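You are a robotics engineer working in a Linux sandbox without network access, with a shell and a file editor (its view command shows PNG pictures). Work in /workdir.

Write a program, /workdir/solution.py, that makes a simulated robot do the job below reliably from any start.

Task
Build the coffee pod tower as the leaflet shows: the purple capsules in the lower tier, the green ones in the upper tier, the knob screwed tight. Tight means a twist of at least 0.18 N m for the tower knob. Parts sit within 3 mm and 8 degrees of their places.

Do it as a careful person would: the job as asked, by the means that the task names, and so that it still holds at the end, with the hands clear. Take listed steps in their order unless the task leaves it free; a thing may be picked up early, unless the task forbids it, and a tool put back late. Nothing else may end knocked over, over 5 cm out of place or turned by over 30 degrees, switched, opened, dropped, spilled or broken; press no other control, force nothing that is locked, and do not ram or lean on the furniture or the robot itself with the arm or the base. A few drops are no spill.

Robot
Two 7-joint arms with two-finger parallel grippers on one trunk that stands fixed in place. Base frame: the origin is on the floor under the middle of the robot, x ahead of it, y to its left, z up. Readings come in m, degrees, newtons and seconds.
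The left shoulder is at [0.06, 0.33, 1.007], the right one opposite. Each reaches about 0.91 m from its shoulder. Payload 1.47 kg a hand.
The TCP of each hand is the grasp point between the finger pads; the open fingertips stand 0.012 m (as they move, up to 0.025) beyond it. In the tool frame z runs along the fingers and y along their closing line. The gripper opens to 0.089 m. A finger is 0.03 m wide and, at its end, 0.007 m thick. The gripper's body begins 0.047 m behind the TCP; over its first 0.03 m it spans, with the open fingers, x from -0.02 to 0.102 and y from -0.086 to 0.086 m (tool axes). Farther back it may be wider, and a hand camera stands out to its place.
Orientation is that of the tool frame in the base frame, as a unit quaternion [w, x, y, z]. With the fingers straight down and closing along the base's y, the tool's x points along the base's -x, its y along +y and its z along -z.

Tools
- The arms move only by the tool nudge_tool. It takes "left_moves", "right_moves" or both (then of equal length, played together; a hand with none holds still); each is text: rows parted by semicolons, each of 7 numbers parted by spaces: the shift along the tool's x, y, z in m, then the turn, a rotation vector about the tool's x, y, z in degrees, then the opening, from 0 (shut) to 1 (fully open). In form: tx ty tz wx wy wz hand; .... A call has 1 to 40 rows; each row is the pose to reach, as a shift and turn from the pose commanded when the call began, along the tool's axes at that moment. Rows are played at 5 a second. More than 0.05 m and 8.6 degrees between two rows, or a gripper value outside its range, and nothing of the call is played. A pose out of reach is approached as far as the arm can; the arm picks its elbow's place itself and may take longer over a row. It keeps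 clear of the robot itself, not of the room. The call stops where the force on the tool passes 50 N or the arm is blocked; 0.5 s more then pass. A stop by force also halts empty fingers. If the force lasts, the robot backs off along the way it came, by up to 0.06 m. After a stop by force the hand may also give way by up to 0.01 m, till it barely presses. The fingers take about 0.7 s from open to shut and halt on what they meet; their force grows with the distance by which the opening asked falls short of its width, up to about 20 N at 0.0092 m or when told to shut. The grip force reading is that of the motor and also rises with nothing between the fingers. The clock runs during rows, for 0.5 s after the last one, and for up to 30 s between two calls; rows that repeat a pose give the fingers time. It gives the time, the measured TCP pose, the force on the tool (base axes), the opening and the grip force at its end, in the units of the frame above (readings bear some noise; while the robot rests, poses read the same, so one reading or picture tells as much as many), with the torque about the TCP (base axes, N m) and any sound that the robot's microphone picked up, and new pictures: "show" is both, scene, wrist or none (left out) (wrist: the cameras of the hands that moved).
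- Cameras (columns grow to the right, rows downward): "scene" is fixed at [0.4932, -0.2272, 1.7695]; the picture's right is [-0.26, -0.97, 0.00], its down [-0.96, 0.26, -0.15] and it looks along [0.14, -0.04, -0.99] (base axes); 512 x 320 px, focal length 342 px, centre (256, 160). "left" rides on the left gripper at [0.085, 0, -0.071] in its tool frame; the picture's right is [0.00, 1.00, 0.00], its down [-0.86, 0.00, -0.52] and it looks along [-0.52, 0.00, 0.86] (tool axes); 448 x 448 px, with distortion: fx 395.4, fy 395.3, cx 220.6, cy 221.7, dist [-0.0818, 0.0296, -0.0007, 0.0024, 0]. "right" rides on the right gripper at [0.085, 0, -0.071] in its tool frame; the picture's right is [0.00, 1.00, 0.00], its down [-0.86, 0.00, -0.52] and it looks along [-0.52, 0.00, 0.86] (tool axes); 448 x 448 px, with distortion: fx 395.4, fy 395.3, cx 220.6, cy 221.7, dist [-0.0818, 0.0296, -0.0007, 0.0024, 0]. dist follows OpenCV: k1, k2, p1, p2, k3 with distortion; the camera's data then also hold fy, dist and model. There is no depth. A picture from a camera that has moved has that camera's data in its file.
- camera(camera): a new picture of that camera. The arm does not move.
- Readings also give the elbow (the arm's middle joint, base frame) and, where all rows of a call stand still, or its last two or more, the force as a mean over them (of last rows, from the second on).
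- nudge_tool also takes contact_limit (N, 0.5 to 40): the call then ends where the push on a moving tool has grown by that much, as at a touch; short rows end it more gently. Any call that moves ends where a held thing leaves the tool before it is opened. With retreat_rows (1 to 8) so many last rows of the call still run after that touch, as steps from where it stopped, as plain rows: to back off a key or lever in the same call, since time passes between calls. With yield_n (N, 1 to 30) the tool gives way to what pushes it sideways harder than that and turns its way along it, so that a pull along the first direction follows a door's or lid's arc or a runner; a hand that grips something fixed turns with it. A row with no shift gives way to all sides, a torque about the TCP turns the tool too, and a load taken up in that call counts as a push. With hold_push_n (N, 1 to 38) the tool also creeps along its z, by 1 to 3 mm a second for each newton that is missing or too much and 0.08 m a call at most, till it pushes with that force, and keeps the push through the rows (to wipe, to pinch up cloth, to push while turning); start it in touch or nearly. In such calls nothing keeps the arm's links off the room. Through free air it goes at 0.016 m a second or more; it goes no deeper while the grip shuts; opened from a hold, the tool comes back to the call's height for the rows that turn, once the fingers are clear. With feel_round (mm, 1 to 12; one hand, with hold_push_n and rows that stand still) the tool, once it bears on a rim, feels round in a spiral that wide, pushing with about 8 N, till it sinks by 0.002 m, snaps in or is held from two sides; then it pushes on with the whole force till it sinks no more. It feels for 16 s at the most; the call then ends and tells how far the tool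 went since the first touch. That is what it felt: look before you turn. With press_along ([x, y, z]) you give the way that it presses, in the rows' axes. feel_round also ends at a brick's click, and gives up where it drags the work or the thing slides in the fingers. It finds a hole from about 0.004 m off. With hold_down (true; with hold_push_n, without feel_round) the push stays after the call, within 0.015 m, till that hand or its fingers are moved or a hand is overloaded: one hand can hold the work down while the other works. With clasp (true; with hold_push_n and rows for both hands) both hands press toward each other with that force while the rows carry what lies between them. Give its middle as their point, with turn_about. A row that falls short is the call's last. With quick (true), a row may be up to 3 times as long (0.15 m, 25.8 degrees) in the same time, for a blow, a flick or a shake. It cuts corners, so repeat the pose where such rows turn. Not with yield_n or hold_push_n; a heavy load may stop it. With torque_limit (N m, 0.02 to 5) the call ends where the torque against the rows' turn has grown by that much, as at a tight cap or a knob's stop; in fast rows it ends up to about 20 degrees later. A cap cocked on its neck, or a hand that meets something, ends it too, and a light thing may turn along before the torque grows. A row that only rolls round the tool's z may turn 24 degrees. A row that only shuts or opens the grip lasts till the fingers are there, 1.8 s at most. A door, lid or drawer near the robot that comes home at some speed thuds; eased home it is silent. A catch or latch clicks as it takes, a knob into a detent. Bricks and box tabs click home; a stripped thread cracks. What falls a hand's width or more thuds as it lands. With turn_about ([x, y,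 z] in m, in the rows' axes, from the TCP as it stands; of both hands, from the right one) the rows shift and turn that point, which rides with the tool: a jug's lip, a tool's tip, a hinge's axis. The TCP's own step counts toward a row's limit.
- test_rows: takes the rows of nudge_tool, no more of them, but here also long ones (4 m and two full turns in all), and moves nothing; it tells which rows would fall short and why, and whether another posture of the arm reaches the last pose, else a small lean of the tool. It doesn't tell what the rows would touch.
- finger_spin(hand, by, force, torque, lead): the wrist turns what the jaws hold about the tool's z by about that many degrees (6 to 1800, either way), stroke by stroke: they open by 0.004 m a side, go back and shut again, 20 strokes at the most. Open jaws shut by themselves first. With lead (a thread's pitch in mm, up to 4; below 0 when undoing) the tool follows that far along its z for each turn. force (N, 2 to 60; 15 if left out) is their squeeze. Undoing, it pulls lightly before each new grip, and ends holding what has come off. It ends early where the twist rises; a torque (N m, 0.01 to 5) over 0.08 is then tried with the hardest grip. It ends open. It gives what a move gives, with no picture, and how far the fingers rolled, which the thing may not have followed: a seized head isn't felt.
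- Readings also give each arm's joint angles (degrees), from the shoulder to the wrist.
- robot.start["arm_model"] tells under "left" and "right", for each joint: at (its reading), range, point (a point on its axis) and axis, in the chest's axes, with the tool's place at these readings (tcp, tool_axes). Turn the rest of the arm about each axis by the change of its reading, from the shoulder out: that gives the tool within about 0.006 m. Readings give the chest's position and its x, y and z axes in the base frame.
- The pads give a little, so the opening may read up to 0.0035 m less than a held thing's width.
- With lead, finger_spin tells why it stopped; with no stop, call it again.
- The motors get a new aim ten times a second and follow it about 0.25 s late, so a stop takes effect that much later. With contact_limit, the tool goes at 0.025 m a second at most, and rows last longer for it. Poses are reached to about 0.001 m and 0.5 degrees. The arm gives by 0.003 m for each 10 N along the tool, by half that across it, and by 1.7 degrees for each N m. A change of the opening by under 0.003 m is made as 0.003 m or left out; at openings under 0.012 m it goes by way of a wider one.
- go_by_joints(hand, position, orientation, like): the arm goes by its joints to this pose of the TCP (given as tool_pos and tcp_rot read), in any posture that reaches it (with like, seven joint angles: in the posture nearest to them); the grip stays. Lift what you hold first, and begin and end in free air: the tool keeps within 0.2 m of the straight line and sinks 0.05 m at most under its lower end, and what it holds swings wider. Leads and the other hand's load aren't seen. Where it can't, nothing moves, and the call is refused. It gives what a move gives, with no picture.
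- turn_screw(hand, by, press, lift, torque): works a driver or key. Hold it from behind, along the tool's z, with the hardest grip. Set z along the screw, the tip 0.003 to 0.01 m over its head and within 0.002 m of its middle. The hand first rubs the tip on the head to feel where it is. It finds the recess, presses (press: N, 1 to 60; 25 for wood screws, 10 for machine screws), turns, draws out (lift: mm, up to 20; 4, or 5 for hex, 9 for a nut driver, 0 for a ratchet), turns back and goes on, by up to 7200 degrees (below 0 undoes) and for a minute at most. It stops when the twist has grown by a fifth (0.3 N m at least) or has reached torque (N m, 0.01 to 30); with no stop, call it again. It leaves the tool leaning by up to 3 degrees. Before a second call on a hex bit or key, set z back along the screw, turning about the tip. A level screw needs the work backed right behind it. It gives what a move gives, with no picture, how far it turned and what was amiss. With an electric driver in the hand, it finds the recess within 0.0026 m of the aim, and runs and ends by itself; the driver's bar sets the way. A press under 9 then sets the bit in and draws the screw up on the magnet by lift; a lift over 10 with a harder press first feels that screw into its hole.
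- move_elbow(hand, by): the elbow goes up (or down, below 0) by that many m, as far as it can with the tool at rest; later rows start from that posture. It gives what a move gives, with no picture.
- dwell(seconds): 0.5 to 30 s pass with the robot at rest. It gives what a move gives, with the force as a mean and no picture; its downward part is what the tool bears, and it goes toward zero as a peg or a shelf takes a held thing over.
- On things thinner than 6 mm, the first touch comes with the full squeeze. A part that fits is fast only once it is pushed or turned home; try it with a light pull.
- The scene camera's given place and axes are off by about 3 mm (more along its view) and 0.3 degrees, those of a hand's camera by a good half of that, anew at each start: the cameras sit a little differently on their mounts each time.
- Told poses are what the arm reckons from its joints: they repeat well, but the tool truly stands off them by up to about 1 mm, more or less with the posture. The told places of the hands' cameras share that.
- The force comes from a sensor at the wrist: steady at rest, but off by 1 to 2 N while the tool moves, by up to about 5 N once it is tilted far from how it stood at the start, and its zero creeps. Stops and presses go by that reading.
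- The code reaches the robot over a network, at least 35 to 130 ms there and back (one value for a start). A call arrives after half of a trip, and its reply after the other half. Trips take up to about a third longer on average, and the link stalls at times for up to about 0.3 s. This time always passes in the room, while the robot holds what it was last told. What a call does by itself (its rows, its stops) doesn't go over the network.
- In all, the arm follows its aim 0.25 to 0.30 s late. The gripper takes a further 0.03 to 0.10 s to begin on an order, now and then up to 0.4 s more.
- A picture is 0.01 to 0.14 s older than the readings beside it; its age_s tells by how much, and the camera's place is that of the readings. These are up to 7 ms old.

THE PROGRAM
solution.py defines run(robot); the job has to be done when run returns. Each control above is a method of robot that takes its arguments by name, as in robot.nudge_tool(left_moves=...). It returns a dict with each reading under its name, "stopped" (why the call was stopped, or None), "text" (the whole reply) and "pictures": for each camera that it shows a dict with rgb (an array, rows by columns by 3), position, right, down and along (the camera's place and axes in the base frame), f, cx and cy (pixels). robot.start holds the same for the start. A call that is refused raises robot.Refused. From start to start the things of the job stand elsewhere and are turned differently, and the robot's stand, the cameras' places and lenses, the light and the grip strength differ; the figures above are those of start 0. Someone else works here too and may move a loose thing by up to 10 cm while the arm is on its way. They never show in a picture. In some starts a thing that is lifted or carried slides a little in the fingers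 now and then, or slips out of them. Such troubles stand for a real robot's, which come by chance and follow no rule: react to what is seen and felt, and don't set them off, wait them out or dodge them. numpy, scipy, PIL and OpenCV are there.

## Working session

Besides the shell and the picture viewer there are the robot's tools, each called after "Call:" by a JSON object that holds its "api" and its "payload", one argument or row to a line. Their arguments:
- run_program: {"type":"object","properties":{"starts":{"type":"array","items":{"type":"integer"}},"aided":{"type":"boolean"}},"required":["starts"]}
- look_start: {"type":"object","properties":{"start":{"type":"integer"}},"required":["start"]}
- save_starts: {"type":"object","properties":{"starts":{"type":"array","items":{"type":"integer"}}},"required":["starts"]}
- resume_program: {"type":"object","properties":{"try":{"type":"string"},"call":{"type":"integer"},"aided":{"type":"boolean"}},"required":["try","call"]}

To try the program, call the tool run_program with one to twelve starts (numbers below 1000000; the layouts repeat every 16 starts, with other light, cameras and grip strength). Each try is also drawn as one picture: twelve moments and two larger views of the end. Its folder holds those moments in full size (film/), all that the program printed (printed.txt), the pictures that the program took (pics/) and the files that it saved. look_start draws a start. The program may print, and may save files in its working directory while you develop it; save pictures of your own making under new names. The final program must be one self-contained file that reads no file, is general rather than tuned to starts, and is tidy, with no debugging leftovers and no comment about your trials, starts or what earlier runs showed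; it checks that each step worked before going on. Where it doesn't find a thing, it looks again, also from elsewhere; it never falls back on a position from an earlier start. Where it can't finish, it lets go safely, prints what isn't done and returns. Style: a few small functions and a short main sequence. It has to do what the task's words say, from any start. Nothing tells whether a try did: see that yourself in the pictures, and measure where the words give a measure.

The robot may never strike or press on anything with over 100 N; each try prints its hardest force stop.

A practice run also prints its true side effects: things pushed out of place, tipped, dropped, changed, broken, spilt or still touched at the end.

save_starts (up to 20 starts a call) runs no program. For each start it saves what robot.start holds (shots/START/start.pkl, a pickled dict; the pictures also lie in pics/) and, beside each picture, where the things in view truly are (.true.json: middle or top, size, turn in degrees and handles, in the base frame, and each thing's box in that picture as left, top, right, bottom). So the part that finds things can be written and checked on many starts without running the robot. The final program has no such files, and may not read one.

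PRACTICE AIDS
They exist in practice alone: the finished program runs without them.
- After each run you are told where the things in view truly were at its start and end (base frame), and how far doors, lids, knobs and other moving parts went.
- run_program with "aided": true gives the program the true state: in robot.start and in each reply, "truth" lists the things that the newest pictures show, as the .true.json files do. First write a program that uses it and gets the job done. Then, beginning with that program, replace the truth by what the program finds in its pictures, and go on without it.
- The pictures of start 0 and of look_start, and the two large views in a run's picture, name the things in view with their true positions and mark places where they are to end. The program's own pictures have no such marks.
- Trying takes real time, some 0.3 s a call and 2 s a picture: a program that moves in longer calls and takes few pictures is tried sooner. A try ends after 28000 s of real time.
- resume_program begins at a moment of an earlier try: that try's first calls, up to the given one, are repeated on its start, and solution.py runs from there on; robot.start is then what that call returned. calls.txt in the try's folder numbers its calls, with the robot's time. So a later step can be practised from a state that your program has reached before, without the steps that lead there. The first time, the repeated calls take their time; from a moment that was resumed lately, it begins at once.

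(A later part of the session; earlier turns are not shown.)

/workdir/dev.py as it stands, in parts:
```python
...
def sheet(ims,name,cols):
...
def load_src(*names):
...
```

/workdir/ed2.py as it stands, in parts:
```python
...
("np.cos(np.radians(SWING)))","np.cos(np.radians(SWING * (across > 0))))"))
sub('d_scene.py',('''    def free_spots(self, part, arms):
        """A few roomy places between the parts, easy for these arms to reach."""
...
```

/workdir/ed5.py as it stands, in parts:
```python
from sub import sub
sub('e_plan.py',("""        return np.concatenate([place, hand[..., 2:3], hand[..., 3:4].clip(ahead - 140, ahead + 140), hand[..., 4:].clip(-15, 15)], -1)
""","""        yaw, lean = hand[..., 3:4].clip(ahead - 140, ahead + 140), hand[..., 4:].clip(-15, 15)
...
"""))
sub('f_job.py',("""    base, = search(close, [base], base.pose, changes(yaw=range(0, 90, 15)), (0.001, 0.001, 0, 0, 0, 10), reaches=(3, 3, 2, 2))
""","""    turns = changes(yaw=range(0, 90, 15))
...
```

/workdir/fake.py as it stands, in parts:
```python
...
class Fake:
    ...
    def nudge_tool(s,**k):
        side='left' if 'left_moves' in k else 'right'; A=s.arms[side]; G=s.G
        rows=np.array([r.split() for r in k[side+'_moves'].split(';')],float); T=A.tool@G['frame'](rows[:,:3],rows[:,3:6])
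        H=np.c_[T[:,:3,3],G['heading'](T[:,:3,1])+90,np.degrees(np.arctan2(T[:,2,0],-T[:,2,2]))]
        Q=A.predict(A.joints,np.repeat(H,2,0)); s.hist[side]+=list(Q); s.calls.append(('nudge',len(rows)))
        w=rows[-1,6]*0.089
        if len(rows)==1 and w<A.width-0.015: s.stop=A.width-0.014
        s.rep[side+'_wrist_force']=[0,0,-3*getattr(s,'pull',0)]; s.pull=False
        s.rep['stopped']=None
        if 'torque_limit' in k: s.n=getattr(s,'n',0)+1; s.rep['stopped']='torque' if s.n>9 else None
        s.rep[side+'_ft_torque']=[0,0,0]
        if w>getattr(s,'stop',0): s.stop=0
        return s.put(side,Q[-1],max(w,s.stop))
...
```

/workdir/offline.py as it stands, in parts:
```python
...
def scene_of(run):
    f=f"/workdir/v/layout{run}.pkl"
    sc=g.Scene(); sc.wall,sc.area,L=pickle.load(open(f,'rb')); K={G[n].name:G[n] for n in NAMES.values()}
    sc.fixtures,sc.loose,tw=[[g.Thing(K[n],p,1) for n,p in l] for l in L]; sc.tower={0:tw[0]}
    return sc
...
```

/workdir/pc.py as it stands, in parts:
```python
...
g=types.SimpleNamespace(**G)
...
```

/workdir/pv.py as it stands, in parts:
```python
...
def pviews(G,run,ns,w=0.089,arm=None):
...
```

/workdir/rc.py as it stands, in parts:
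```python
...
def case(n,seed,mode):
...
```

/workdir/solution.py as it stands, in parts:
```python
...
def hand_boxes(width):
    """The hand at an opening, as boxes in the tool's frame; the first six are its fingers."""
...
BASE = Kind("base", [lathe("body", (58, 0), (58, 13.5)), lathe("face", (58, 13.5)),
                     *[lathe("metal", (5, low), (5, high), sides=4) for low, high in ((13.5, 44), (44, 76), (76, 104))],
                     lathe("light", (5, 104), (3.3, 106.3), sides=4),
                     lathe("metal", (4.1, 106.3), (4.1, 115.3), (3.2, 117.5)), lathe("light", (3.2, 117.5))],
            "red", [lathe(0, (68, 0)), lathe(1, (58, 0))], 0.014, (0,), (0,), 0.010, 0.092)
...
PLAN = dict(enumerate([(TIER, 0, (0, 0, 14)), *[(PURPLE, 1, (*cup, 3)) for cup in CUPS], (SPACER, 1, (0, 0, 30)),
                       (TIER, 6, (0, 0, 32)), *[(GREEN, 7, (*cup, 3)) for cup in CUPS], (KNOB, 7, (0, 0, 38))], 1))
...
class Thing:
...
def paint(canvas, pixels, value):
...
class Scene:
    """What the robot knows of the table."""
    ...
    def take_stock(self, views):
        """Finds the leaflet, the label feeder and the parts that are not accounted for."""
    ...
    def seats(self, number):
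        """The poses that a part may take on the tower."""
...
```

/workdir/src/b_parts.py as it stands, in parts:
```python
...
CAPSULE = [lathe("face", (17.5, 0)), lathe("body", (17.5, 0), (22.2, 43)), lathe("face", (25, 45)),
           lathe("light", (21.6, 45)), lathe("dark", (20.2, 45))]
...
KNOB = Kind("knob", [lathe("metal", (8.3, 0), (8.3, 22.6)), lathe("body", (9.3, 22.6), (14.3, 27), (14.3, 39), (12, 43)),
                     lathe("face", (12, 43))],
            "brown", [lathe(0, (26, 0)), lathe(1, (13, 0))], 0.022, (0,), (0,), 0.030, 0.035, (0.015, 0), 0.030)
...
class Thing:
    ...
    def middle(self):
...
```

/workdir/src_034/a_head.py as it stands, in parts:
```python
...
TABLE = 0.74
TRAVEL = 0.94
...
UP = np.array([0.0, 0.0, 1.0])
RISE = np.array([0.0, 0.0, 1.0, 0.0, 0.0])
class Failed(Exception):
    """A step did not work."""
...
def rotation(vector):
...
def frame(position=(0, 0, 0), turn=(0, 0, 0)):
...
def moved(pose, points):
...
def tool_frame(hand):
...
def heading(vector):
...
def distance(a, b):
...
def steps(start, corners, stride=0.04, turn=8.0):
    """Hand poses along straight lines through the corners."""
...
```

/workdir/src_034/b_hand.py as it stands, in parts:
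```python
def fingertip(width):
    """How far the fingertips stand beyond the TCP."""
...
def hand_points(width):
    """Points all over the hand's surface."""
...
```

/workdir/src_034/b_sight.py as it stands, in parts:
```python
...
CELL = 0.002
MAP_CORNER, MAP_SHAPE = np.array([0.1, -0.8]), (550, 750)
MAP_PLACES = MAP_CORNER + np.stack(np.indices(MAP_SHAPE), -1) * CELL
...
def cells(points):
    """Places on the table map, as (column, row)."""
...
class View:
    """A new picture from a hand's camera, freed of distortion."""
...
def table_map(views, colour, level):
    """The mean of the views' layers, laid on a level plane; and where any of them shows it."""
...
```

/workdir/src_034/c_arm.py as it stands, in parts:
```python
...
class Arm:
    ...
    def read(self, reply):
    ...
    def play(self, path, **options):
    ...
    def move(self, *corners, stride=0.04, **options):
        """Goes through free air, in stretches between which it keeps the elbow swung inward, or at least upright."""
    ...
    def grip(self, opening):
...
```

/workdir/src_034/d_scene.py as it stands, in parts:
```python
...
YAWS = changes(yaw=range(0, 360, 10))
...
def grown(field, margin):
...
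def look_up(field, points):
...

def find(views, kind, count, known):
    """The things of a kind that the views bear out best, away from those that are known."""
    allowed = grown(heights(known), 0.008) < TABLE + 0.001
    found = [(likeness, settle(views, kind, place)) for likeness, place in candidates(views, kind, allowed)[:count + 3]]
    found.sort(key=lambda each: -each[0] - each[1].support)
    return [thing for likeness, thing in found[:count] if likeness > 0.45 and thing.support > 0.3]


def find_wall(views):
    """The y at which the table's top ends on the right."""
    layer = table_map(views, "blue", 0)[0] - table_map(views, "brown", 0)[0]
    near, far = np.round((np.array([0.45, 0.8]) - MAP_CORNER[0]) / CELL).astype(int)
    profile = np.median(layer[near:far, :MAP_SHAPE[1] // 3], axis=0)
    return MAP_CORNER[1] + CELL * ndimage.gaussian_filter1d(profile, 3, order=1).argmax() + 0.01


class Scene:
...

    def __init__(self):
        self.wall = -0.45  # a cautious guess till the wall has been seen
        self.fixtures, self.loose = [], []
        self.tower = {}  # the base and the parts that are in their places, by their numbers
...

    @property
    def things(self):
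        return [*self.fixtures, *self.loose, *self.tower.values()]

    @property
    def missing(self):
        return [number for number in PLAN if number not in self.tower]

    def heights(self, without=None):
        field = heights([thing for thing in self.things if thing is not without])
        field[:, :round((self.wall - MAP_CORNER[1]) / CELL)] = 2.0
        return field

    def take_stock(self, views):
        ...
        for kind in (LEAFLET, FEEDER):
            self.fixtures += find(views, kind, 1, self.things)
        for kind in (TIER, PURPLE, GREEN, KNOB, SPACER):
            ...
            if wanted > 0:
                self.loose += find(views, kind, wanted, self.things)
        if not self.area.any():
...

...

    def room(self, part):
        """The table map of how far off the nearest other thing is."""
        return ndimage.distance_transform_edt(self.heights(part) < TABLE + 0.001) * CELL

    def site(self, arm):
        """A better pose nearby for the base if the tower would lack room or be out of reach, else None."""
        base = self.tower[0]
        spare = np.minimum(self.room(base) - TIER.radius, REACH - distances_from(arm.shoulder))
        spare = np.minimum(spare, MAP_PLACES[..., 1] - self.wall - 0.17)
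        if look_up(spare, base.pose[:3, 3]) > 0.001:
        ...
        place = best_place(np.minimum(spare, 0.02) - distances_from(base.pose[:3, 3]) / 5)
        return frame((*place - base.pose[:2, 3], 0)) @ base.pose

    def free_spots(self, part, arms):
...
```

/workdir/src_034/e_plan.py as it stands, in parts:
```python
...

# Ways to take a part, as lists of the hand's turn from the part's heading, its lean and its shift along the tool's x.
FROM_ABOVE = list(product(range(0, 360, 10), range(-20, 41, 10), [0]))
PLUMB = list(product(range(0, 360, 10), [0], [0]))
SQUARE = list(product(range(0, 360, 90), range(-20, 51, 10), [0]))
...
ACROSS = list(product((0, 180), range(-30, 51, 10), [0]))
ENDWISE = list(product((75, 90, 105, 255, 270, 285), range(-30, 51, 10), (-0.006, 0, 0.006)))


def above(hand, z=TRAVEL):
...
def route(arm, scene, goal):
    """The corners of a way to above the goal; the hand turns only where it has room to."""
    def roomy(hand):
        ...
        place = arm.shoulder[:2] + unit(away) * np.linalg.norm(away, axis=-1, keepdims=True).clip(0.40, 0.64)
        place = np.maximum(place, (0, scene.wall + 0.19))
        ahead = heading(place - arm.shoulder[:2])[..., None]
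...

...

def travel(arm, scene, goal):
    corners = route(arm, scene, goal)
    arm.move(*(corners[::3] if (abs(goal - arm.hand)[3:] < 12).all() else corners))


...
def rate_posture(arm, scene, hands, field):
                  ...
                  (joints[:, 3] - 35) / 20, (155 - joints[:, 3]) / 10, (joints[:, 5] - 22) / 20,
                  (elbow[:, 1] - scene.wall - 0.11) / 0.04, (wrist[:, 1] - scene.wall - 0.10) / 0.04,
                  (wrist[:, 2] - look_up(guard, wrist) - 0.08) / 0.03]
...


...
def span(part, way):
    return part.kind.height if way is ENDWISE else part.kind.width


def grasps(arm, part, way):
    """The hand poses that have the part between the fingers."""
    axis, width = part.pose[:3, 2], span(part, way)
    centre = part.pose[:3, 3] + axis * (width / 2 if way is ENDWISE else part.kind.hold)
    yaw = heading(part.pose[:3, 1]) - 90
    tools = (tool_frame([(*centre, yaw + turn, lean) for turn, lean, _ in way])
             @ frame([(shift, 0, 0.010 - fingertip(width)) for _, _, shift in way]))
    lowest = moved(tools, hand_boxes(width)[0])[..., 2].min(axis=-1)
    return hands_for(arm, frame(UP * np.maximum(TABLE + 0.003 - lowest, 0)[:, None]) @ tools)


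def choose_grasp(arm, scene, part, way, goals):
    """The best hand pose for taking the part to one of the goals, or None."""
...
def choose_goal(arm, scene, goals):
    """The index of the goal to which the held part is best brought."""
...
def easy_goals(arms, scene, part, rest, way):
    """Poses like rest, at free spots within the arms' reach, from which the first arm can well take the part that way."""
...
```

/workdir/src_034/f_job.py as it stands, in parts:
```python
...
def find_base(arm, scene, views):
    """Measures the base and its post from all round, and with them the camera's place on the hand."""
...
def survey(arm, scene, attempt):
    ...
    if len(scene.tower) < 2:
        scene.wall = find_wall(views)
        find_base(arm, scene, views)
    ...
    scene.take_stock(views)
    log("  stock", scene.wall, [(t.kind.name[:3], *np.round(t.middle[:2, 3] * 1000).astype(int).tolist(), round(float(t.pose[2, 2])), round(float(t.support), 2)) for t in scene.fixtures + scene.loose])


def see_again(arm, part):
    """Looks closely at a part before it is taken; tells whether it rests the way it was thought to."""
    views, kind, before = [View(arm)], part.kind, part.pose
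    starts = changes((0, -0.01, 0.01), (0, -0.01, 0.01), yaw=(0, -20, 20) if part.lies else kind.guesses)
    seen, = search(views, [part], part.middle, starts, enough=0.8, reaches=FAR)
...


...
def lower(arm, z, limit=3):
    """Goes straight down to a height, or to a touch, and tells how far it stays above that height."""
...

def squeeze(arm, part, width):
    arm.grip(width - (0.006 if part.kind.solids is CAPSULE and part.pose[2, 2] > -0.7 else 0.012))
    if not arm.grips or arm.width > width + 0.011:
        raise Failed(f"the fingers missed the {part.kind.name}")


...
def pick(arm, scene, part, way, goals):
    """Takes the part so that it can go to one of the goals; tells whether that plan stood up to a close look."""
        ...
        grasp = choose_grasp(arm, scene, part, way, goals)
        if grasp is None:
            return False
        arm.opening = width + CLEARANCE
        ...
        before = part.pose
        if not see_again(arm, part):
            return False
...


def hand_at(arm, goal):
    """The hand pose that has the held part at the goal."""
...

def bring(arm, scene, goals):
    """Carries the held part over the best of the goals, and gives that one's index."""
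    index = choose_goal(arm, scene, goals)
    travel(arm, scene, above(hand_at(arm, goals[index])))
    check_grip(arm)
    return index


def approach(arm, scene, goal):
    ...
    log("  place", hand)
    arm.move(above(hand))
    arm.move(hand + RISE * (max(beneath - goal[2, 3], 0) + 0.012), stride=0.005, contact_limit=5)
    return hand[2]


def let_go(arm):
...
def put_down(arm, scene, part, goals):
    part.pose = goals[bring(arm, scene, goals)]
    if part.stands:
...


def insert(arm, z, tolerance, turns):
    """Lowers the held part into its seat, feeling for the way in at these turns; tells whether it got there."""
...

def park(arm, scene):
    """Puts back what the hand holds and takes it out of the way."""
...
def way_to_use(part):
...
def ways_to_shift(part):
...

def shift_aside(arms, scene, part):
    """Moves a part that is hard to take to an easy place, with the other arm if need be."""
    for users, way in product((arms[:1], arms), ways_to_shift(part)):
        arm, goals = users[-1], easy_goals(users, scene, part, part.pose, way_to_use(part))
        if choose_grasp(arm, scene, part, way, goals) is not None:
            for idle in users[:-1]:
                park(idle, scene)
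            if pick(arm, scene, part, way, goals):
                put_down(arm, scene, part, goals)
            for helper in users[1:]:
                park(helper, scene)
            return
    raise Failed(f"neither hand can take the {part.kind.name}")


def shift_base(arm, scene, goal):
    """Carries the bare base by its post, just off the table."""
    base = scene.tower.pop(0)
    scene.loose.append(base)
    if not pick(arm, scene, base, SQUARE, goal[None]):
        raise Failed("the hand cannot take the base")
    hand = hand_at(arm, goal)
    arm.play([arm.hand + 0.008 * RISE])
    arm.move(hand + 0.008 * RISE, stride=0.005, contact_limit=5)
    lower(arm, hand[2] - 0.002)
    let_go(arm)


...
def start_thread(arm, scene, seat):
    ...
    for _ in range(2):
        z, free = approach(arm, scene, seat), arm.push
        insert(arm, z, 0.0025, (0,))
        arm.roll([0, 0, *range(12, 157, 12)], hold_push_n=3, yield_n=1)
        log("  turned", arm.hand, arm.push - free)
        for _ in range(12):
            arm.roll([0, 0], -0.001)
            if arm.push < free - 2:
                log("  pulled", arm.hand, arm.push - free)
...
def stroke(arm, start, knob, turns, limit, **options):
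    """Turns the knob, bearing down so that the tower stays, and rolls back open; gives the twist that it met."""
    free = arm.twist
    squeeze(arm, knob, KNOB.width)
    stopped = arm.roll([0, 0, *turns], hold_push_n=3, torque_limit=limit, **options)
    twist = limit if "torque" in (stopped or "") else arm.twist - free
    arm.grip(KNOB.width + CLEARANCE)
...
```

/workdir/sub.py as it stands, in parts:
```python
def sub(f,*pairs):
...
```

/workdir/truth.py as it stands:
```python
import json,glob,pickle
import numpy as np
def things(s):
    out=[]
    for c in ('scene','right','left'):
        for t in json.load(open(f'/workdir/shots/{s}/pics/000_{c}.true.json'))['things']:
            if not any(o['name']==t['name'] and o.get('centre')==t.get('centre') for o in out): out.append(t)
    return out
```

```bash
cd /workdir && python3 - <<'E'
from sub import sub
sub('d_scene.py',
('''def find(views, kind, count, known):
    """The things of a kind that the views bear out best, away from those that are known."""
    allowed = grown(heights(known), 0.008) < TABLE + 0.001
''','''def find(views, kind, count, allowed):
    """The things of a kind that the views bear out best, within the allowed part of the table map."""
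'''),
('''def find_wall(views):
    """The y at which the table's top ends on the right."""
    layer = table_map(views, "blue", 0)[0] - table_map(views, "brown", 0)[0]
    near, far = np.round((np.array([0.45, 0.8]) - MAP_CORNER[0]) / CELL).astype(int)
    profile = np.median(layer[near:far, :MAP_SHAPE[1] // 3], axis=0)
    return MAP_CORNER[1] + CELL * ndimage.gaussian_filter1d(profile, 3, order=1).argmax() + 0.01
''','''def find_table(views):
    """The x of the table's front edge, and the y of its right edge, which lies along a wall."""
    layer = table_map(views, "blue", 0)[0]
    (right, near), (left, far) = cells(np.array([(0.5, -0.35), (0.8, 0.1)])).astype(int)
    profiles = np.median(layer[:near, right:left], axis=1), np.median(layer[near:far, :right], axis=0)
    return MAP_CORNER + [CELL * (ndimage.gaussian_filter1d(profile, 3, order=1).argmax() + 1) for profile in profiles]
'''),
('''        self.wall = -0.45  # a cautious guess till the wall has been seen
''','''        self.front, self.wall = 0.3, -0.45  # cautious guesses till the table has been seen
'''),
('''    def heights(self, without=None):
''','''    @property
    def vacant(self):
        on_table = (MAP_PLACES > (self.front - 0.01, self.wall - 0.01)).all(axis=-1)
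        return on_table & (grown(heights(self.things), 0.008) < TABLE + 0.001)

    def heights(self, without=None):
'''),
('find(views, kind, 1, self.things)','find(views, kind, 1, self.vacant)'),
('find(views, kind, wanted, self.things)','find(views, kind, wanted, self.vacant)'),
('''    def room(self, part):
        """The table map of how far off the nearest other thing is."""
        return ndimage.distance_transform_edt(self.heights(part) < TABLE + 0.001) * CELL
''','''    def room(self, part):
        """The table map of how far off the nearest other thing is; a part that can roll keeps twice as far from the edge."""
        to_edge = (MAP_PLACES[..., 0] - self.front) / (2 if part.kind.lying else 1)
        return np.minimum(ndimage.distance_transform_edt(self.heights(part) < TABLE + 0.001) * CELL, to_edge)
'''),
('''        """A better pose nearby for the base if the tower would lack room or be out of reach, else None."""''',
 '''        """A shift that takes the base to a better place if the tower would lack room or be out of reach, else None."""'''),
('self.wall - 0.17','self.wall - 0.18'),
('''        return frame((*place - base.pose[:2, 3], 0)) @ base.pose
''','''        return frame([(*place - base.pose[:2, 3], 0)])

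    def ways_out(self, part):
        """The short shifts that take a part into most room."""
        shifts = YAWS[::2, :3, 0] * 0.06
        room = look_up(self.room(part), part.middle[:3, 3] + shifts * np.reshape((0.25, 0.5, 1), (3, 1, 1)))
        return frame(shifts[np.argsort(room.clip(0).prod(axis=0))[-3:]])
'''))
sub('e_plan.py',
("its lean and its shift along the tool's x.","its lean and its shift toward that turn."),
('''(-0.006, 0, 0.006)))
''','''(-0.006, 0, 0.006)))
PINCHING = list(product(range(0, 360, 20), (-30, 0, 20, 35, 50, 60), (-0.01, 0, 0.01)))
'''),
('scene.wall + 0.19','scene.wall + 0.20'),
('scene.wall - 0.11) / 0.04, (wrist[:, 1] - scene.wall - 0.10)','scene.wall - 0.12) / 0.04, (wrist[:, 1] - scene.wall - 0.11)'),
('''def travel(arm, scene, goal):
    corners = route(arm, scene, goal)
    arm.move(*(corners[::3] if (abs(goal - arm.hand)[3:] < 12).all() else corners))
''','''def ramp(arm, scene, corners, z):
    """The way along the corners as a slope to the height z, raised where the hand or the part in it needs that."""
    path = np.array([corners[0], *steps(corners[0], corners[1:], 0.035, 7.5), corners[-1]])
    points = moved(tool_frame(path), np.vstack([hand_points(arm.width), *(solid for _, solid in arm.held.solids)]))
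    field = np.maximum(grown(heights(scene.things), 0.025), heights(scene.loose).max())
    needed = path[:, 2] - (points[..., 2] - look_up(field, points) - 0.02).min(axis=1).clip(0)
    needed = np.maximum.accumulate(np.r_[arm.hand[2], needed, needed[-1]])[2:]
    path[:, 2] = np.maximum(needed, np.linspace(needed[0], z, len(path)))
    return path


def travel(arm, scene, goal):
    """Goes to over the goal. A part that can roll is not carried higher than it must be, lest it fall far."""
    corners = route(arm, scene, above(goal, max(goal[2], TRAVEL)))
    corners = corners[::3] if (abs(goal - arm.hand)[3:] < 12).all() else corners
    arm.move(*(ramp(arm, scene, corners, goal[2]) if arm.held and arm.held.kind.lying else corners))
'''),
('''    return part.kind.height if way is ENDWISE else part.kind.width
''','''    """How wide the part is between the fingers, at the most."""
    if way is PINCHING:
        return 0.92 * np.hypot(part.kind.height, part.kind.width)
    return part.kind.height if way is ENDWISE else part.kind.width
'''),
('''    axis, width = part.pose[:3, 2], span(part, way)
    centre = part.pose[:3, 3] + axis * (width / 2 if way is ENDWISE else part.kind.hold)
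    yaw = heading(part.pose[:3, 1]) - 90
    tools = (tool_frame([(*centre, yaw + turn, lean) for turn, lean, _ in way])
             @ frame([(shift, 0, 0.010 - fingertip(width)) for _, _, shift in way]))
''','''    centre = part.middle[:3, 3] if way in (ENDWISE, PINCHING) else moved(part.pose, UP * part.kind.hold)[0]
    width, (turns, leans, shifts) = span(part, way), np.array(way).T
    yaws = heading(part.pose[:3, 1]) - 90 + turns
    centres = centre + rotation(yaws[:, None] * UP)[..., 0] * shifts[:, None]
    tools = tool_frame(np.c_[centres, yaws, leans]) @ frame(UP * (0.010 - fingertip(width)))
'''))
sub('f_job.py',
('scene.wall = find_wall(views)','scene.front, scene.wall = find_table(views)'),
('log("  stock", scene.wall,','log("  stock", scene.front, scene.wall,'),
('''def see_again(arm, part):
    """Looks closely at a part before it is taken; tells whether it rests the way it was thought to."""
    views, kind, before = [View(arm)], part.kind, part.pose
''','''def see_again(arm, scene, part):
    """Looks closely at a part before it is taken; tells whether it rests the way it was thought to."""
    views, kind, before = [View(arm)], part.kind, part.pose
    for thing in scene.things:
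        in_front = (thing.pose - part.middle)[:2, 3] @ (views[0].camera - part.middle)[:2, 3] > 0
        if thing is not part and in_front and distance(thing.pose, part.middle) < 0.15:
            views[0].hidden += thing.solids
'''),
('if not see_again(arm, part):','if not see_again(arm, scene, part):'),
('''def squeeze(arm, part, width):
    arm.grip(width - (0.006 if part.kind.solids is CAPSULE and part.pose[2, 2] > -0.7 else 0.012))
''','''def squeeze(arm, part, way):
    width, by_its_rim = span(part, way), part.kind.solids is CAPSULE and part.pose[2, 2] > -0.7
    arm.grip(0.012 if way is PINCHING else width - (0.006 if by_its_rim else 0.012))
'''),
('    squeeze(arm, part, width)\n','    squeeze(arm, part, way)\n'),
('squeeze(arm, knob, KNOB.width)','squeeze(arm, knob, PLUMB)'),
('''def bring(arm, scene, goals):
    """Carries the held part over the best of the goals, and gives that one's index."""
    index = choose_goal(arm, scene, goals)
    travel(arm, scene, above(hand_at(arm, goals[index])))
''','''def bring(arm, scene, goals, z=TRAVEL):
    """Carries the held part over the best of the goals, at least as high as z, and gives that one's index."""
    index = choose_goal(arm, scene, goals)
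    travel(arm, scene, above(hand_at(arm, goals[index]), z))
'''),
('''    arm.move(above(hand))
    arm.move(hand + RISE * (max(beneath - goal[2, 3], 0) + 0.012), stride=0.005, contact_limit=5)
''','''    clear = hand + RISE * (max(beneath - goal[2, 3], 0) + 0.012)
    arm.move(above(hand, max(arm.hand[2], clear[2])))
    arm.move(clear, stride=0.005, contact_limit=5)
'''),
('goals[bring(arm, scene, goals)]','goals[bring(arm, scene, goals, TABLE)]'),
('''def insert(arm, z''','''def slide(arm, scene, part, shifts):
    """Takes the held part straight along the best of the shifts, just off the table, and leaves it there."""
    shift = shifts[choose_goal(arm, scene, shifts @ part.pose)]
    part.pose, hand = shift @ part.pose, arm.hand + (*shift[:3, 3], 0, 0)
    arm.play([arm.hand + 0.005 * RISE])
    arm.move(hand + 0.005 * RISE, stride=0.005, contact_limit=5)
    lower(arm, hand[2] - 0.001)
    let_go(arm)
    scene.loose.append(part)


def insert(arm, z'''),
('''    """Moves a part that is hard to take to an easy place, with the other arm if need be."""
    for users, way in product((arms[:1], arms), ways_to_shift(part)):
        arm, goals = users[-1], easy_goals(users, scene, part, part.pose, way_to_use(part))
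        if choose_grasp(arm, scene, part, way, goals) is not None:
            for idle in users[:-1]:
                park(idle, scene)
            if pick(arm, scene, part, way, goals):
                put_down(arm, scene, part, goals)
''','''    """Moves a part that is hard to take to an easy place, with the other arm if need be; or else draws it into the open."""
    teams, shifts = (arms[:1], arms), scene.ways_out(part)
    for users, way in [*product(teams, ways_to_shift(part)), *product(teams, [PINCHING])]:
        arm = users[-1]
        goals = shifts @ part.pose if way is PINCHING else easy_goals(users, scene, part, part.pose, way_to_use(part))
        if choose_grasp(arm, scene, part, way, goals) is not None:
            for idle in users[:-1]:
                park(idle, scene)
            if pick(arm, scene, part, way, goals):
                slide(arm, scene, part, shifts) if way is PINCHING else put_down(arm, scene, part, goals)
'''),
('''def shift_base(arm, scene, goal):
    """Carries the bare base by its post, just off the table."""
    base = scene.tower.pop(0)
    scene.loose.append(base)
    if not pick(arm, scene, base, SQUARE, goal[None]):
        raise Failed("the hand cannot take the base")
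    hand = hand_at(arm, goal)
    arm.play([arm.hand + 0.008 * RISE])
    arm.move(hand + 0.008 * RISE, stride=0.005, contact_limit=5)
    lower(arm, hand[2] - 0.002)
    let_go(arm)
''','''def shift_base(arm, scene, shift):
    """Moves the bare base by its post."""
    base = scene.tower.pop(0)
    scene.loose.append(base)
    if not pick(arm, scene, base, SQUARE, shift @ base.pose):
        raise Failed("the hand cannot take the base")
    slide(arm, scene, base, shift)
'''))
E
grep -n "scene.loose = \|scene.loose, \|\.loose = " src/*; grep -n "see_again\|scene_of\|sc.wall" *.py | grep -v "^solution" | cut -c1-150
```

```text
src/d_scene.py:64:        self.fixtures, self.loose = [], []
src/f_job.py:63:    scene.tower, scene.loose = see_tower(views, scene.tower, PUSHED), []
src/f_job.py:301:    future.loose = []
bp.py:4:    rng=np.random.default_rng([n,seed,7]); sc=scene_of(n); base=sc.tower[0]; old=base.pose
bp.py:30:    print(n,seed,'d %.3f wall %.3f'%(np.linalg.norm(p[:2,3]-arms[0].shoulder[:2]),p[1,3]-sc.wall),note,res,'%.0fs'%(time.time()-t0),'j4 %.0f 
bs.py:4:from pc import scene_of,G,g,Fake
bs.py:6:    sc=scene_of(n); b=sc.tower[0]
e5.py:1:# low looks: new see_again from a perturbed belief, against truth
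e5.py:16:            try: ok=G['see_again'](None,part)
ed1.py:64:('''        if not see_again(arm, part):
ed1.py:66:''','''        if not see_again(arm, part):
l3.py:19:            G['see_again'](None,th); s=fit(V,[th],th.pose,(0,)*6,(3,))[0].support
mkscenes.py:5:    S,V,base=calib(G,run); sc=G['Scene'](); sc.tower={0:G['Thing'](G['BASE'],base)}; sc.wall=G['find_wall'](V[:6]); sc.take_stock(V[:6])
mkscenes.py:7:    pickle.dump((sc.wall,sc.area,[[(t.kind.name,t.pose) for t in l] for l in (sc.fixtures,sc.loose,[sc.tower[0]])]),open(f'v/layout{n}.p
mkscenes.py:8:    print(n,run,'wall %.3f'%sc.wall,len(sc.fixtures),len(sc.loose),[t.kind.name for t in sc.loose if not t.stands],'ymin %.3f xmin %.3f 
offline.py:8:def scene_of(run):
offline.py:10:    sc=g.Scene(); sc.wall,sc.area,L=pickle.load(open(f,'rb')); K={G[n].name:G[n] for n in NAMES.values()}
offline.py:14:    sc=scene_of(run); F=Fake(G,int(run)); arms=(g.Arm(F,'right'),g.Arm(F,'left')); out=[]
offline.py:20:    G.update(View=lambda arm:None,see_again=lambda a,p:True,see_in_hand=lambda a:None,see_tower=lambda v,t:t,check_seated=seated,check_g
offline.py:35:    print(run,'%.0fs'%(time.time()-t0),len(F.calls),'calls',sum(c[1] for c in F.calls if c[0]=='nudge'),'rows; qmin',Q.min(0).round(),'q
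pc.py:7:def scene_of(n):
pc.py:8:    sc=g.Scene(); sc.wall,sc.area,L=pickle.load(open(f'/workdir/v/layout{n}.pkl','rb')); K={G[n].name:G[n] for n in NAMES.values()}
pc.py:12:G.update(View=lambda arm:None,see_again=lambda a,p:True,see_in_hand=lambda a:None,see_tower=lambda v,t:t,check_seated=seated,check_grip=lambd
pc.py:14:    rng=np.random.default_rng([n,seed]); sc=scene_of(n); xmin=min(t.middle[0,3] for t in sc.loose)
pc.py:42:    print(mode,n,seed,step,part.kind.name,np.round(m*1000),'wall %.0f'%(1000*(m[1]-sc.wall)),'h%.0f'%hd if part.lies else '',res,'%.0fs'%(tim
rc.py:5:    rng=np.random.default_rng([n,seed,5]); sc=scene_of(n); xmin=min(t.middle[0,3] for t in sc.loose)
rc.py:10:    old=part.middle[:2,3].copy(); H=sc.heights(part); H[:,round((sc.wall-0.01-g.MAP_CORNER[1])/g.CELL):round((sc.wall-g.MAP_CORNER[1])/g.CELL
sw.py:3:n=int(sys.argv[1]); sc=scene_of(n); F=Fake(G,n); arms=(g.Arm(F,'right'),g.Arm(F,'left'))
sw.py:15:        if sw.min()<8 or sw.max()>70: print('  ',[f.name for f in traceback.extract_stack()[1:-3]],len(Q)//2,'swing %.0f -> %.0f (%.0f %.0f)'
x1.py:4:    b=T['pod tower base']; sc=Scene(); sc.wall=-0.46
```

```bash
cd /workdir && python3 - <<'E'
import re
FR="[0.425,0.325,0.275,0.375,0.325,0.275,0.425,0.275,0.275,0.375,0.325,0.375,0.325,0.325,0.325,0.375]"
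for f,n in (('pc.py','n'),('offline.py','run')):
    s=open(f).read()
    s=s.replace("sc.tower={0:tw[0]}","sc.tower={0:tw[0]}; sc.wall-=0.007; sc.front=%s[int(%s)]"%(FR,n)).replace("see_again=lambda a,p:True","see_again=lambda a,s,p:True")
    open(f,'w').write(s)
s=open('rc.py').read().replace("sc.wall-0.01-","sc.wall-0.015-"); open('rc.py','w').write(s)
s=open('fake.py').read().replace("s.stop=A.width-0.014","s.stop=max(A.width-0.014,w+0.004) if w>0.0125 else 0.03"); open('fake.py','w').write(s)
E
export OMP_NUM_THREADS=1; (timeout 560 python3 rc.py knob "range(3)" > v/rc_k.txt 2>&1 &  timeout 560 python3 rc.py other "range(3)" > v/rc_o.txt 2>&1; wait); for f in v/rc_k.txt v/rc_o.txt; do echo $f $(wc -l <$f) $(grep -c FAILED $f); grep FAILED $f | cut -c1-170; tail -2 $f; done
```

```text
v/rc_k.txt 48 8
[tower 300] knob 2 0 12 knob [ 539. -510.] wall 9 h115 FAILED neither hand can take the knob 3s 
[tower 87] knob 5 0 12 knob [ 628. -186.] wall 283 h-94 FAILED neither hand can take the knob 4s 
[tower 267] knob 7 0 12 knob [ 639. -561.] wall 8 h38 FAILED neither hand can take the knob 3s 
[tower 160] knob 5 1 12 knob [ 700. -180.] wall 289 h-86 FAILED neither hand can take the knob 3s 
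[tower 108] knob 9 1 12 knob [ 545. -141.] wall 328 h25 FAILED the hand has no room to set the knob down 3s g(-50,50)
[tower 285] knob 12 1 12 knob [ 469. -514.] wall 5 h163 FAILED neither hand can take the knob 3s 
[tower 314] knob 2 2 12 knob [ 477. -514.] wall 5 h178 FAILED neither hand can take the knob 2s 
[tower 282] knob 7 2 12 knob [ 703. -566.] wall 3 h29 FAILED neither hand can take the knob 2s 
[tower 191] knob 14 2 12 knob [722. -91.] wall 480  ok 7s g(16,10) p(56,10) g(-49,60) p(-120,-30) g(-120,0) p(66,0)
[tower 109] knob 15 2 12 knob [ 583. -209.] wall 260  ok 7s g(57,30) p(-63,30) g(42,45) p(120,-45) g(120,0) p(74,0)
v/rc_o.txt 48 4
[tower 276] other 6 0 6 spacer [863.  49.] wall 518 h41 FAILED neither hand can take the spacer 4s 
[tower 172] other 6 1 8 green capsule [867. -99.] wall 370 h52 FAILED neither hand can take the green capsule 8s g(-42,20) p(19,20) g(6,0) p(-21,-0) g(64,-20) p(-111,-20)
[tower 177] other 2 2 5 purple capsule [ 381. -173.] wall 346 h21 FAILED neither hand can take the purple capsule 3s 
[tower 221] other 12 2 8 green capsule [ 469. -444.] wall 75 h-40 FAILED neither hand can take the green capsule 4s g(31,20) p(32,20)
[tower 350] other 14 2 10 green capsule [ 444. -550.] wall 21  ok 9s g(42,-20) p(124,-20) g(81,-20) p(41,-20) g(116,-30) p(60,51) g(70,0) p(94,-0)
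[tower 293] other 15 2 3 purple capsule [ 403. -104.] wall 365  ok 8s g(86,0) p(45,-0) g(-18,0) p(-25,-0) g(-118,-30) p(80,51) g(30,10) p(25,10)
```

```bash
cd /workdir && cat > rv.py <<'E'
from rc import *
ims=[]
for mode,n,seed in eval(sys.argv[1]):
    sc,step,part=case(n,seed,mode); H=sc.heights(part)
    im=np.dstack([((H-0.74)/0.15*200+40).clip(0,255).astype(np.uint8)]*3); im[g.heights([part])>0.741]=(255,0,0); im[:int((sc.front-0.1)/0.002)]=(0,0,80)
    im=cv2.resize(im[50:480,80:560][::-1,::-1],None,fx=1,fy=1); cv2.putText(im,f'{mode} {n} {seed}',(5,20),0,0.6,(255,255,0),2); ims.append(im)
sheet(ims,'m.png',4)
E
python3 rv.py "[('knob',2,0),('knob',5,0),('knob',7,0),('knob',5,1),('knob',9,1),('knob',12,1),('knob',2,2),('knob',7,2),('other',6,0),('other',6,1),('other',2,2),('other',12,2)]"
```

```text
[tower 300] [tower 87] [tower 267] [tower 160] [tower 108] [tower 285] [tower 314] [tower 282] [tower 276] [tower 172] [tower 177] [tower 221] 
```

View /workdir/v/m.png

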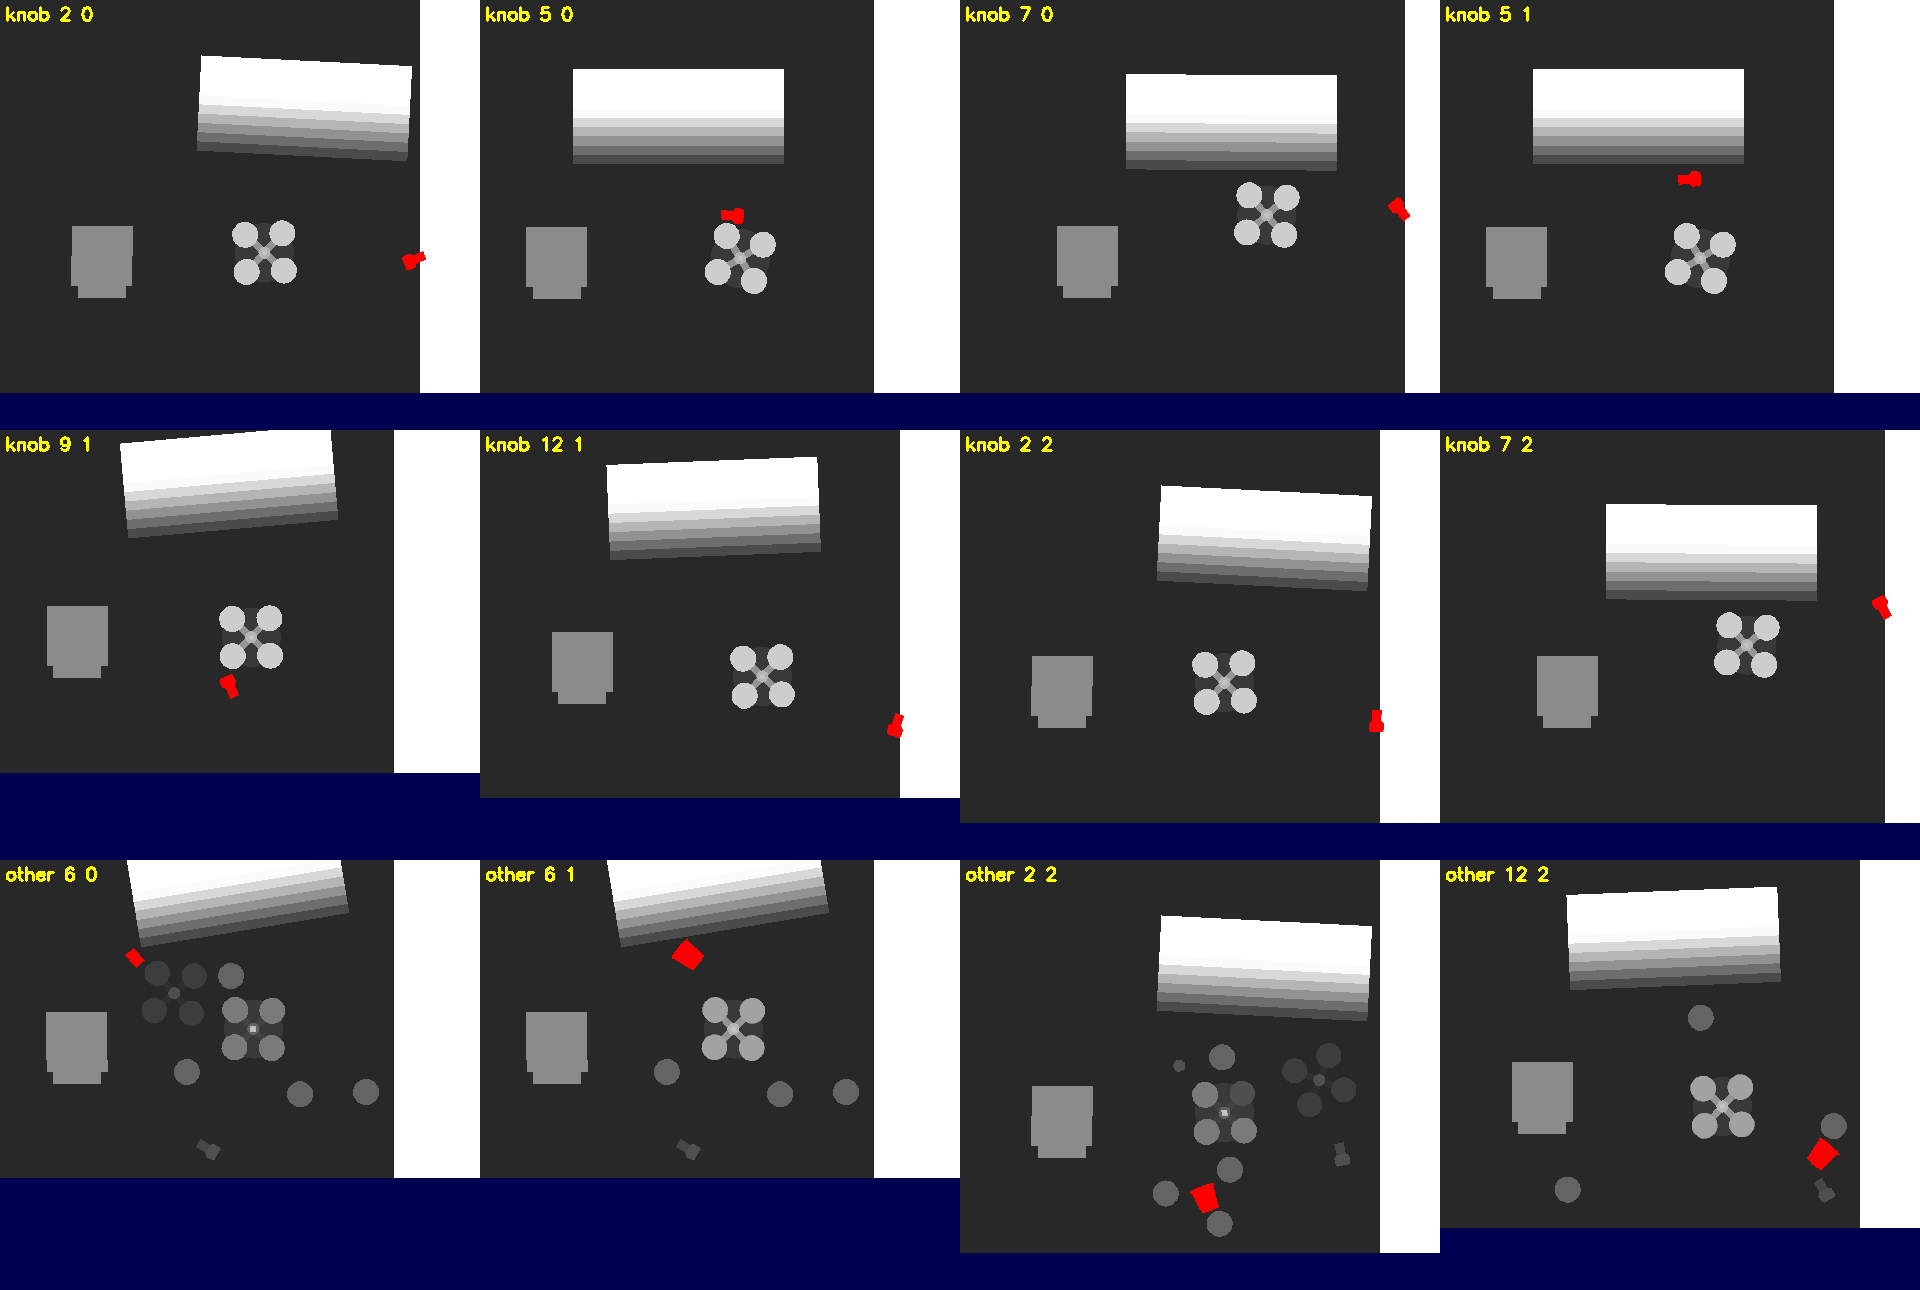

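```bash
cd /workdir && python3 - <<'E'
from sub import sub
sub('e_plan.py',('hand_boxes(width)[0])[..., 2]','hand_boxes(min(width, part.kind.width))[0])[..., 2]'))
sub('f_job.py',
('''def shift_aside(arms, scene, part):
    """Moves a part that is hard to take to an easy place, with the other arm if need be; or else draws it into the open."""
''','''def shift_aside(arms, scene, part):
    """Moves a part to an easy place or at least draws it into more room, with either arm; tells whether it can."""
'''),
('''                park(helper, scene)
            return
    raise Failed(f"neither hand can take the {part.kind.name}")
''','''                park(helper, scene)
            return True
    return False


def free(arms, scene, part):
    """Moves a part that is hard to take, or else one of its neighbours."""
    near = sorted(scene.loose, key=lambda other: distance(other.middle, part.middle))
    if not any(shift_aside(arms, scene, other) for other in near if distance(other.middle, part.middle) < 0.1):
        raise Failed(f"neither hand can take the {part.kind.name}")
'''),
('''is None:
            shift_aside(arms, scene, part)''','''is None:
            free(arms, scene, part)'''))
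s=open('src/f_job.py').read().replace('z, free = approach','z, idle = approach').replace('arm.push - free','arm.push - idle').replace('arm.push < free - 2','arm.push < idle - 2').replace('    free = arm.twist','    idle = arm.twist').replace('arm.twist - free','arm.twist - idle')
open('src/f_job.py','w').write(s)
E
grep -n "free\b" src/f_job.py
cat > mkres.py <<'E'
# practice only: lets the program begin in the middle of an earlier try
from pv import *
import sys
G=load_src(); G['log']=lambda *a:None; g=types.SimpleNamespace(**G)
run,numbers=sys.argv[1],eval(sys.argv[2])
ns=sorted(int(os.path.basename(f).split('_')[0]) for f in glob.glob(f'runs/{run}/pics/*_right.png'))[1:11]
V=pviews(G,run,ns); arm=V[0].arm; sc=g.Scene(); G['look_round']=lambda *a:V[6:]
g.find_base(arm,sc,V[:6]); sc.front,sc.wall=g.find_table(V[:6]); sc.take_stock(V[:6])
for k in numbers: sc.tower[k]=g.Thing(g.PLAN[k][0],sc.seats(k)[0]); print(k,sc.tower[k].pose[:3,3])
open('resume.py','w').write(f'''
_build = build
def build(arms, scene, attempt):
    if not attempt:
        arms[0].mount = np.array({arm.mount.tolist()})
        scene.front, scene.wall = {float(sc.front)}, {float(sc.wall)}
        scene.tower = {{0: Thing(BASE, np.array({sc.tower[0].pose.tolist()}))}}
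        for k in {list(numbers)}: scene.tower[k] = Thing(PLAN[k][0], scene.seats(k)[0])
        paint(scene.area, cells(np.array({[t.pose[:3,3].tolist() for t in (sc.tower[0],*sc.loose)]})), 1)
    _build(arms, scene, attempt + 1)
''')
E
sed -i 's|  fault) |  resume) cat src/[a-y]_*.py resume.py src/z_dev.py > solution.py;;\n  fault) |' build.sh
OMP_NUM_THREADS=1 python3 mkres.py 034_start319 "range(1,12)" && ./build.sh resume; grep -n camera runs/034_start319/calls.txt | sed -n 44,47p; sed -n 218,232p runs/034_start319/calls.txt
```

```text
289:def free(arms, scene, part):
324:            free(arms, scene, part)
1 [ 0.687  -0.1759  0.754 ]
2 [ 0.6607 -0.1302  0.757 ]
3 [ 0.6414 -0.2022  0.757 ]
4 [ 0.7133 -0.2215  0.757 ]
5 [ 0.7326 -0.1495  0.757 ]
6 [ 0.687  -0.1759  0.784 ]
7 [ 0.687  -0.1759  0.816 ]
8 [ 0.6607 -0.1302  0.819 ]
9 [ 0.6414 -0.2022  0.819 ]
10 [ 0.7133 -0.2215  0.819 ]
11 [ 0.7326 -0.1495  0.819 ]
231:231 383.5 s camera
249:249 409.0 s camera
251:251 410.7 s camera
256:256 415.7 s camera
218 363.4 s move_elbow
219 367.4 s nudge_tool
220 367.4 s camera
221 369.0 s nudge_tool
222 371.6 s nudge_tool
223 373.6 s nudge_tool
224 374.5 s nudge_tool
225 375.3 s nudge_tool
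226 376.3 s nudge_tool
227 376.3 s camera
228 381.0 s nudge_tool
229 382.0 s move_elbow
230 383.4 s nudge_tool
231 383.5 s camera
232 385.5 s nudge_tool
```

```bash
cd /workdir && export OMP_NUM_THREADS=1; (timeout 560 python3 offline.py normal 0 1 2 3 4 5 6 7 > v/o1.txt 2>&1 &  timeout 560 python3 offline.py normal 8 9 10 11 12 13 14 15 > v/o2.txt 2>&1; wait); cat v/o1.txt v/o2.txt | sed 's/^ *| tie.*| kno/   kno/' | cut -c1-250
```

```text
0 29s 298 calls 1654 rows; qmin [-160.  -68.   32.   56.  -27.   24. -140.] qmax [-14. -19. 151. 147. 101.  95. 147.] elbow 0.297 W 0.142 left 54 
   kno g(-31,20) p(-151,20) g(-150,-30) p(-80,60) g(-109,0) p(60,-0)
1 25s 288 calls 1580 rows; qmin [-144.  -72.   26.   65.  -38.   27. -147.] qmax [ -4. -16. 144. 152. 116. 105. 151.] elbow 0.228 W 0.130 left 56 
   kno g(-28,-30) p(-69,60) g(-57,0) p(60,0)
2 25s 290 calls 1596 rows; qmin [-139.  -84.   30.   72.  -30.   32. -151.] qmax [-14. -16. 130. 149. 116. 104. 140.] elbow 0.241 W 0.138 left 54 
   kno g(28,-30) p(18,-30) g(-161,-30) p(-75,60) g(-63,0) p(60,0)
3 8s 99 calls 540 rows; qmin [-143.  -61.   29.   59.  -26.   35. -115.] qmax [ -4. -17. 136. 145. 101.  96. 142.] elbow 0.176 W 0.143 left 78 
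    | tie g(31,40) p(51,40) | pur g(35,10) p(28,10) | pur g(-9,0) p(-43,-0) | pur g(-38,-10) p(-116,-10) | pur g(-147,10) p(-56,10) | spa g(84,-20) FAILED the hand has no room to set the spacer down
4 27s 283 calls 1607 rows; qmin [-149.  -68.   25.   61.  -29.   32. -146.] qmax [ -9. -17. 151. 146.  88.  96. 156.] elbow 0.194 W 0.121 left 66 
   kno g(-80,60) p(-129,-30) g(-130,0) p(60,-0)
5 13s 112 calls 654 rows; qmin [-126.  -61.   25.   78.  -28.   33. -141.] qmax [ -9. -18. 124. 151. 100. 102. 145.] elbow 0.193 W 0.140 left 56 
    | tie g(-82,40) p(-130,40) | pur g(-167,0) p(-150,-0) | pur g(45,-10) p(115,-10) | pur g(-120,40) p(44,40) | pur g(-109,-20) p(-73,-20) | spa g(-41,-20) FAILED the hand has no room to set the spacer down
6 35s 310 calls 1753 rows; qmin [-157.  -69.   24.   46.  -37.   32. -136.] qmax [ -9. -16. 157. 142. 105.  97. 164.] elbow 0.188 W 0.125 left 262 
   kno g(-149,-30) p(-68,60) g(-47,0) p(60,0)
7 30s 309 calls 1680 rows; qmin [-153.  -78.   29.   71.  -26.   35. -145.] qmax [ -4. -17. 138. 149. 129. 107. 140.] elbow 0.277 W 0.135 left 54 
   kno g(93,-30) p(7,-30) g(95,-30) p(38,60) g(36,0) p(60,0)
8 26s 285 calls 1544 rows; qmin [-153.  -78.   18.   56.  -36.   27. -145.] qmax [ -4. -16. 138. 151. 121. 106. 146.] elbow 0.180 W 0.127 left 54 
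   kno g(-116,-30) p(-93,60) g(-121,0) p(60,0)
9 26s 270 calls 1528 rows; qmin [-144.  -71.   29.   51.  -35.   35. -137.] qmax [ -4. -17. 145. 145.  71.  96. 150.] elbow 0.176 W 0.138 left 54 
   kno g(50,-30) p(-72,60) g(-71,0) p(60,-0)
10 25s 308 calls 1588 rows; qmin [-144.  -87.   25.   56.  -43.   28. -154.] qmax [ -8. -17. 139. 149. 109. 106. 134.] elbow 0.240 W 0.125 left 78 
   kno g(-95,-20) p(-67,-20) g(-68,65) p(-49,-25) g(-49,0) p(60,-0)
11 22s 276 calls 1518 rows; qmin [-159.  -78.   19.   50.  -35.   32. -145.] qmax [ -9. -20. 148. 137.  78. 100. 148.] elbow 0.195 W 0.106 left 56 
   kno g(-30,-30) p(-71,60) g(-59,0) p(60,0)
12 31s 301 calls 1599 rows; qmin [-144.  -84.   20.   55.  -51.   24. -151.] qmax [ -4. -16. 142. 146. 124. 106. 148.] elbow 0.228 W 0.143 left 78 
   kno g(51,-30) p(-63,-30) g(-65,65) p(-46,-25) g(-47,0) p(60,-0)
13 27s 269 calls 1505 rows; qmin [-147.  -73.   25.   56.  -27.   32. -140.] qmax [ -9. -18. 139. 147. 149. 107. 144.] elbow 0.186 W 0.128 left 56 
   kno g(45,-30) p(19,60) g(18,0) p(60,-0)
14 30s 291 calls 1633 rows; qmin [-148.  -72.   30.   77.  -36.   35. -149.] qmax [ -4. -16. 144. 151. 126.  99. 134.] elbow 0.278 W 0.114 left 54 
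   kno g(-17,0) p(34,0) g(-146,-35) p(37,55) g(36,0) p(60,0)
15 26s 264 calls 1506 rows; qmin [-149.  -69.   24.   54.  -23.   29. -136.] qmax [ -9. -17. 152. 145. 135.  96. 152.] elbow 0.186 W 0.125 left 78 
   kno g(51,-30) p(30,60) g(29,0) p(60,-0)
```

```bash
cd /workdir && sed -i 's/if w>0.0125 else 0.03/if abs(w-0.012)>0.0001 else 0.03/' fake.py && sed -n 232,250p runs/034_start319/calls.txt | tr '\n' ';'; OMP_NUM_THREADS=1 python3 offline.py normal 3 5 | sed 's/^ *| tie.*| kno/   kno/' | cut -c1-250
```

```text
232 385.5 s nudge_tool;233 388.7 s nudge_tool;234 389.8 s nudge_tool;235 391.4 s nudge_tool;236 392.2 s nudge_tool;237 393.1 s nudge_tool;238 396.7 s nudge_tool;239 397.5 s nudge_tool;240 398.5 s nudge_tool;241 399.5 s move_elbow;242 401.9 s nudge_tool;243 402.9 s move_elbow;244 404.5 s nudge_tool;245 405.5 s move_elbow;246 406.9 s nudge_tool;247 408.0 s move_elbow;248 408.9 s nudge_tool;249 409.0 s camera;250 410.7 s nudge_tool;3 24s 276 calls 1545 rows; qmin [-152.  -68.   29.   51.  -26.   35. -131.] qmax [ -4. -17. 152. 151. 103.  96. 142.] elbow 0.176 W 0.114 left 78 
   kno g(-144,-30) p(-88,60) g(-107,0) p(60,0)
5 29s 313 calls 1685 rows; qmin [-132.  -83.   32.   76.  -36.   32. -151.] qmax [-14. -17. 132. 151. 100. 103. 145.] elbow 0.206 W 0.140 left 56 
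   kno g(-77,-30) p(-77,60) g(-65,0) p(60,0)
```

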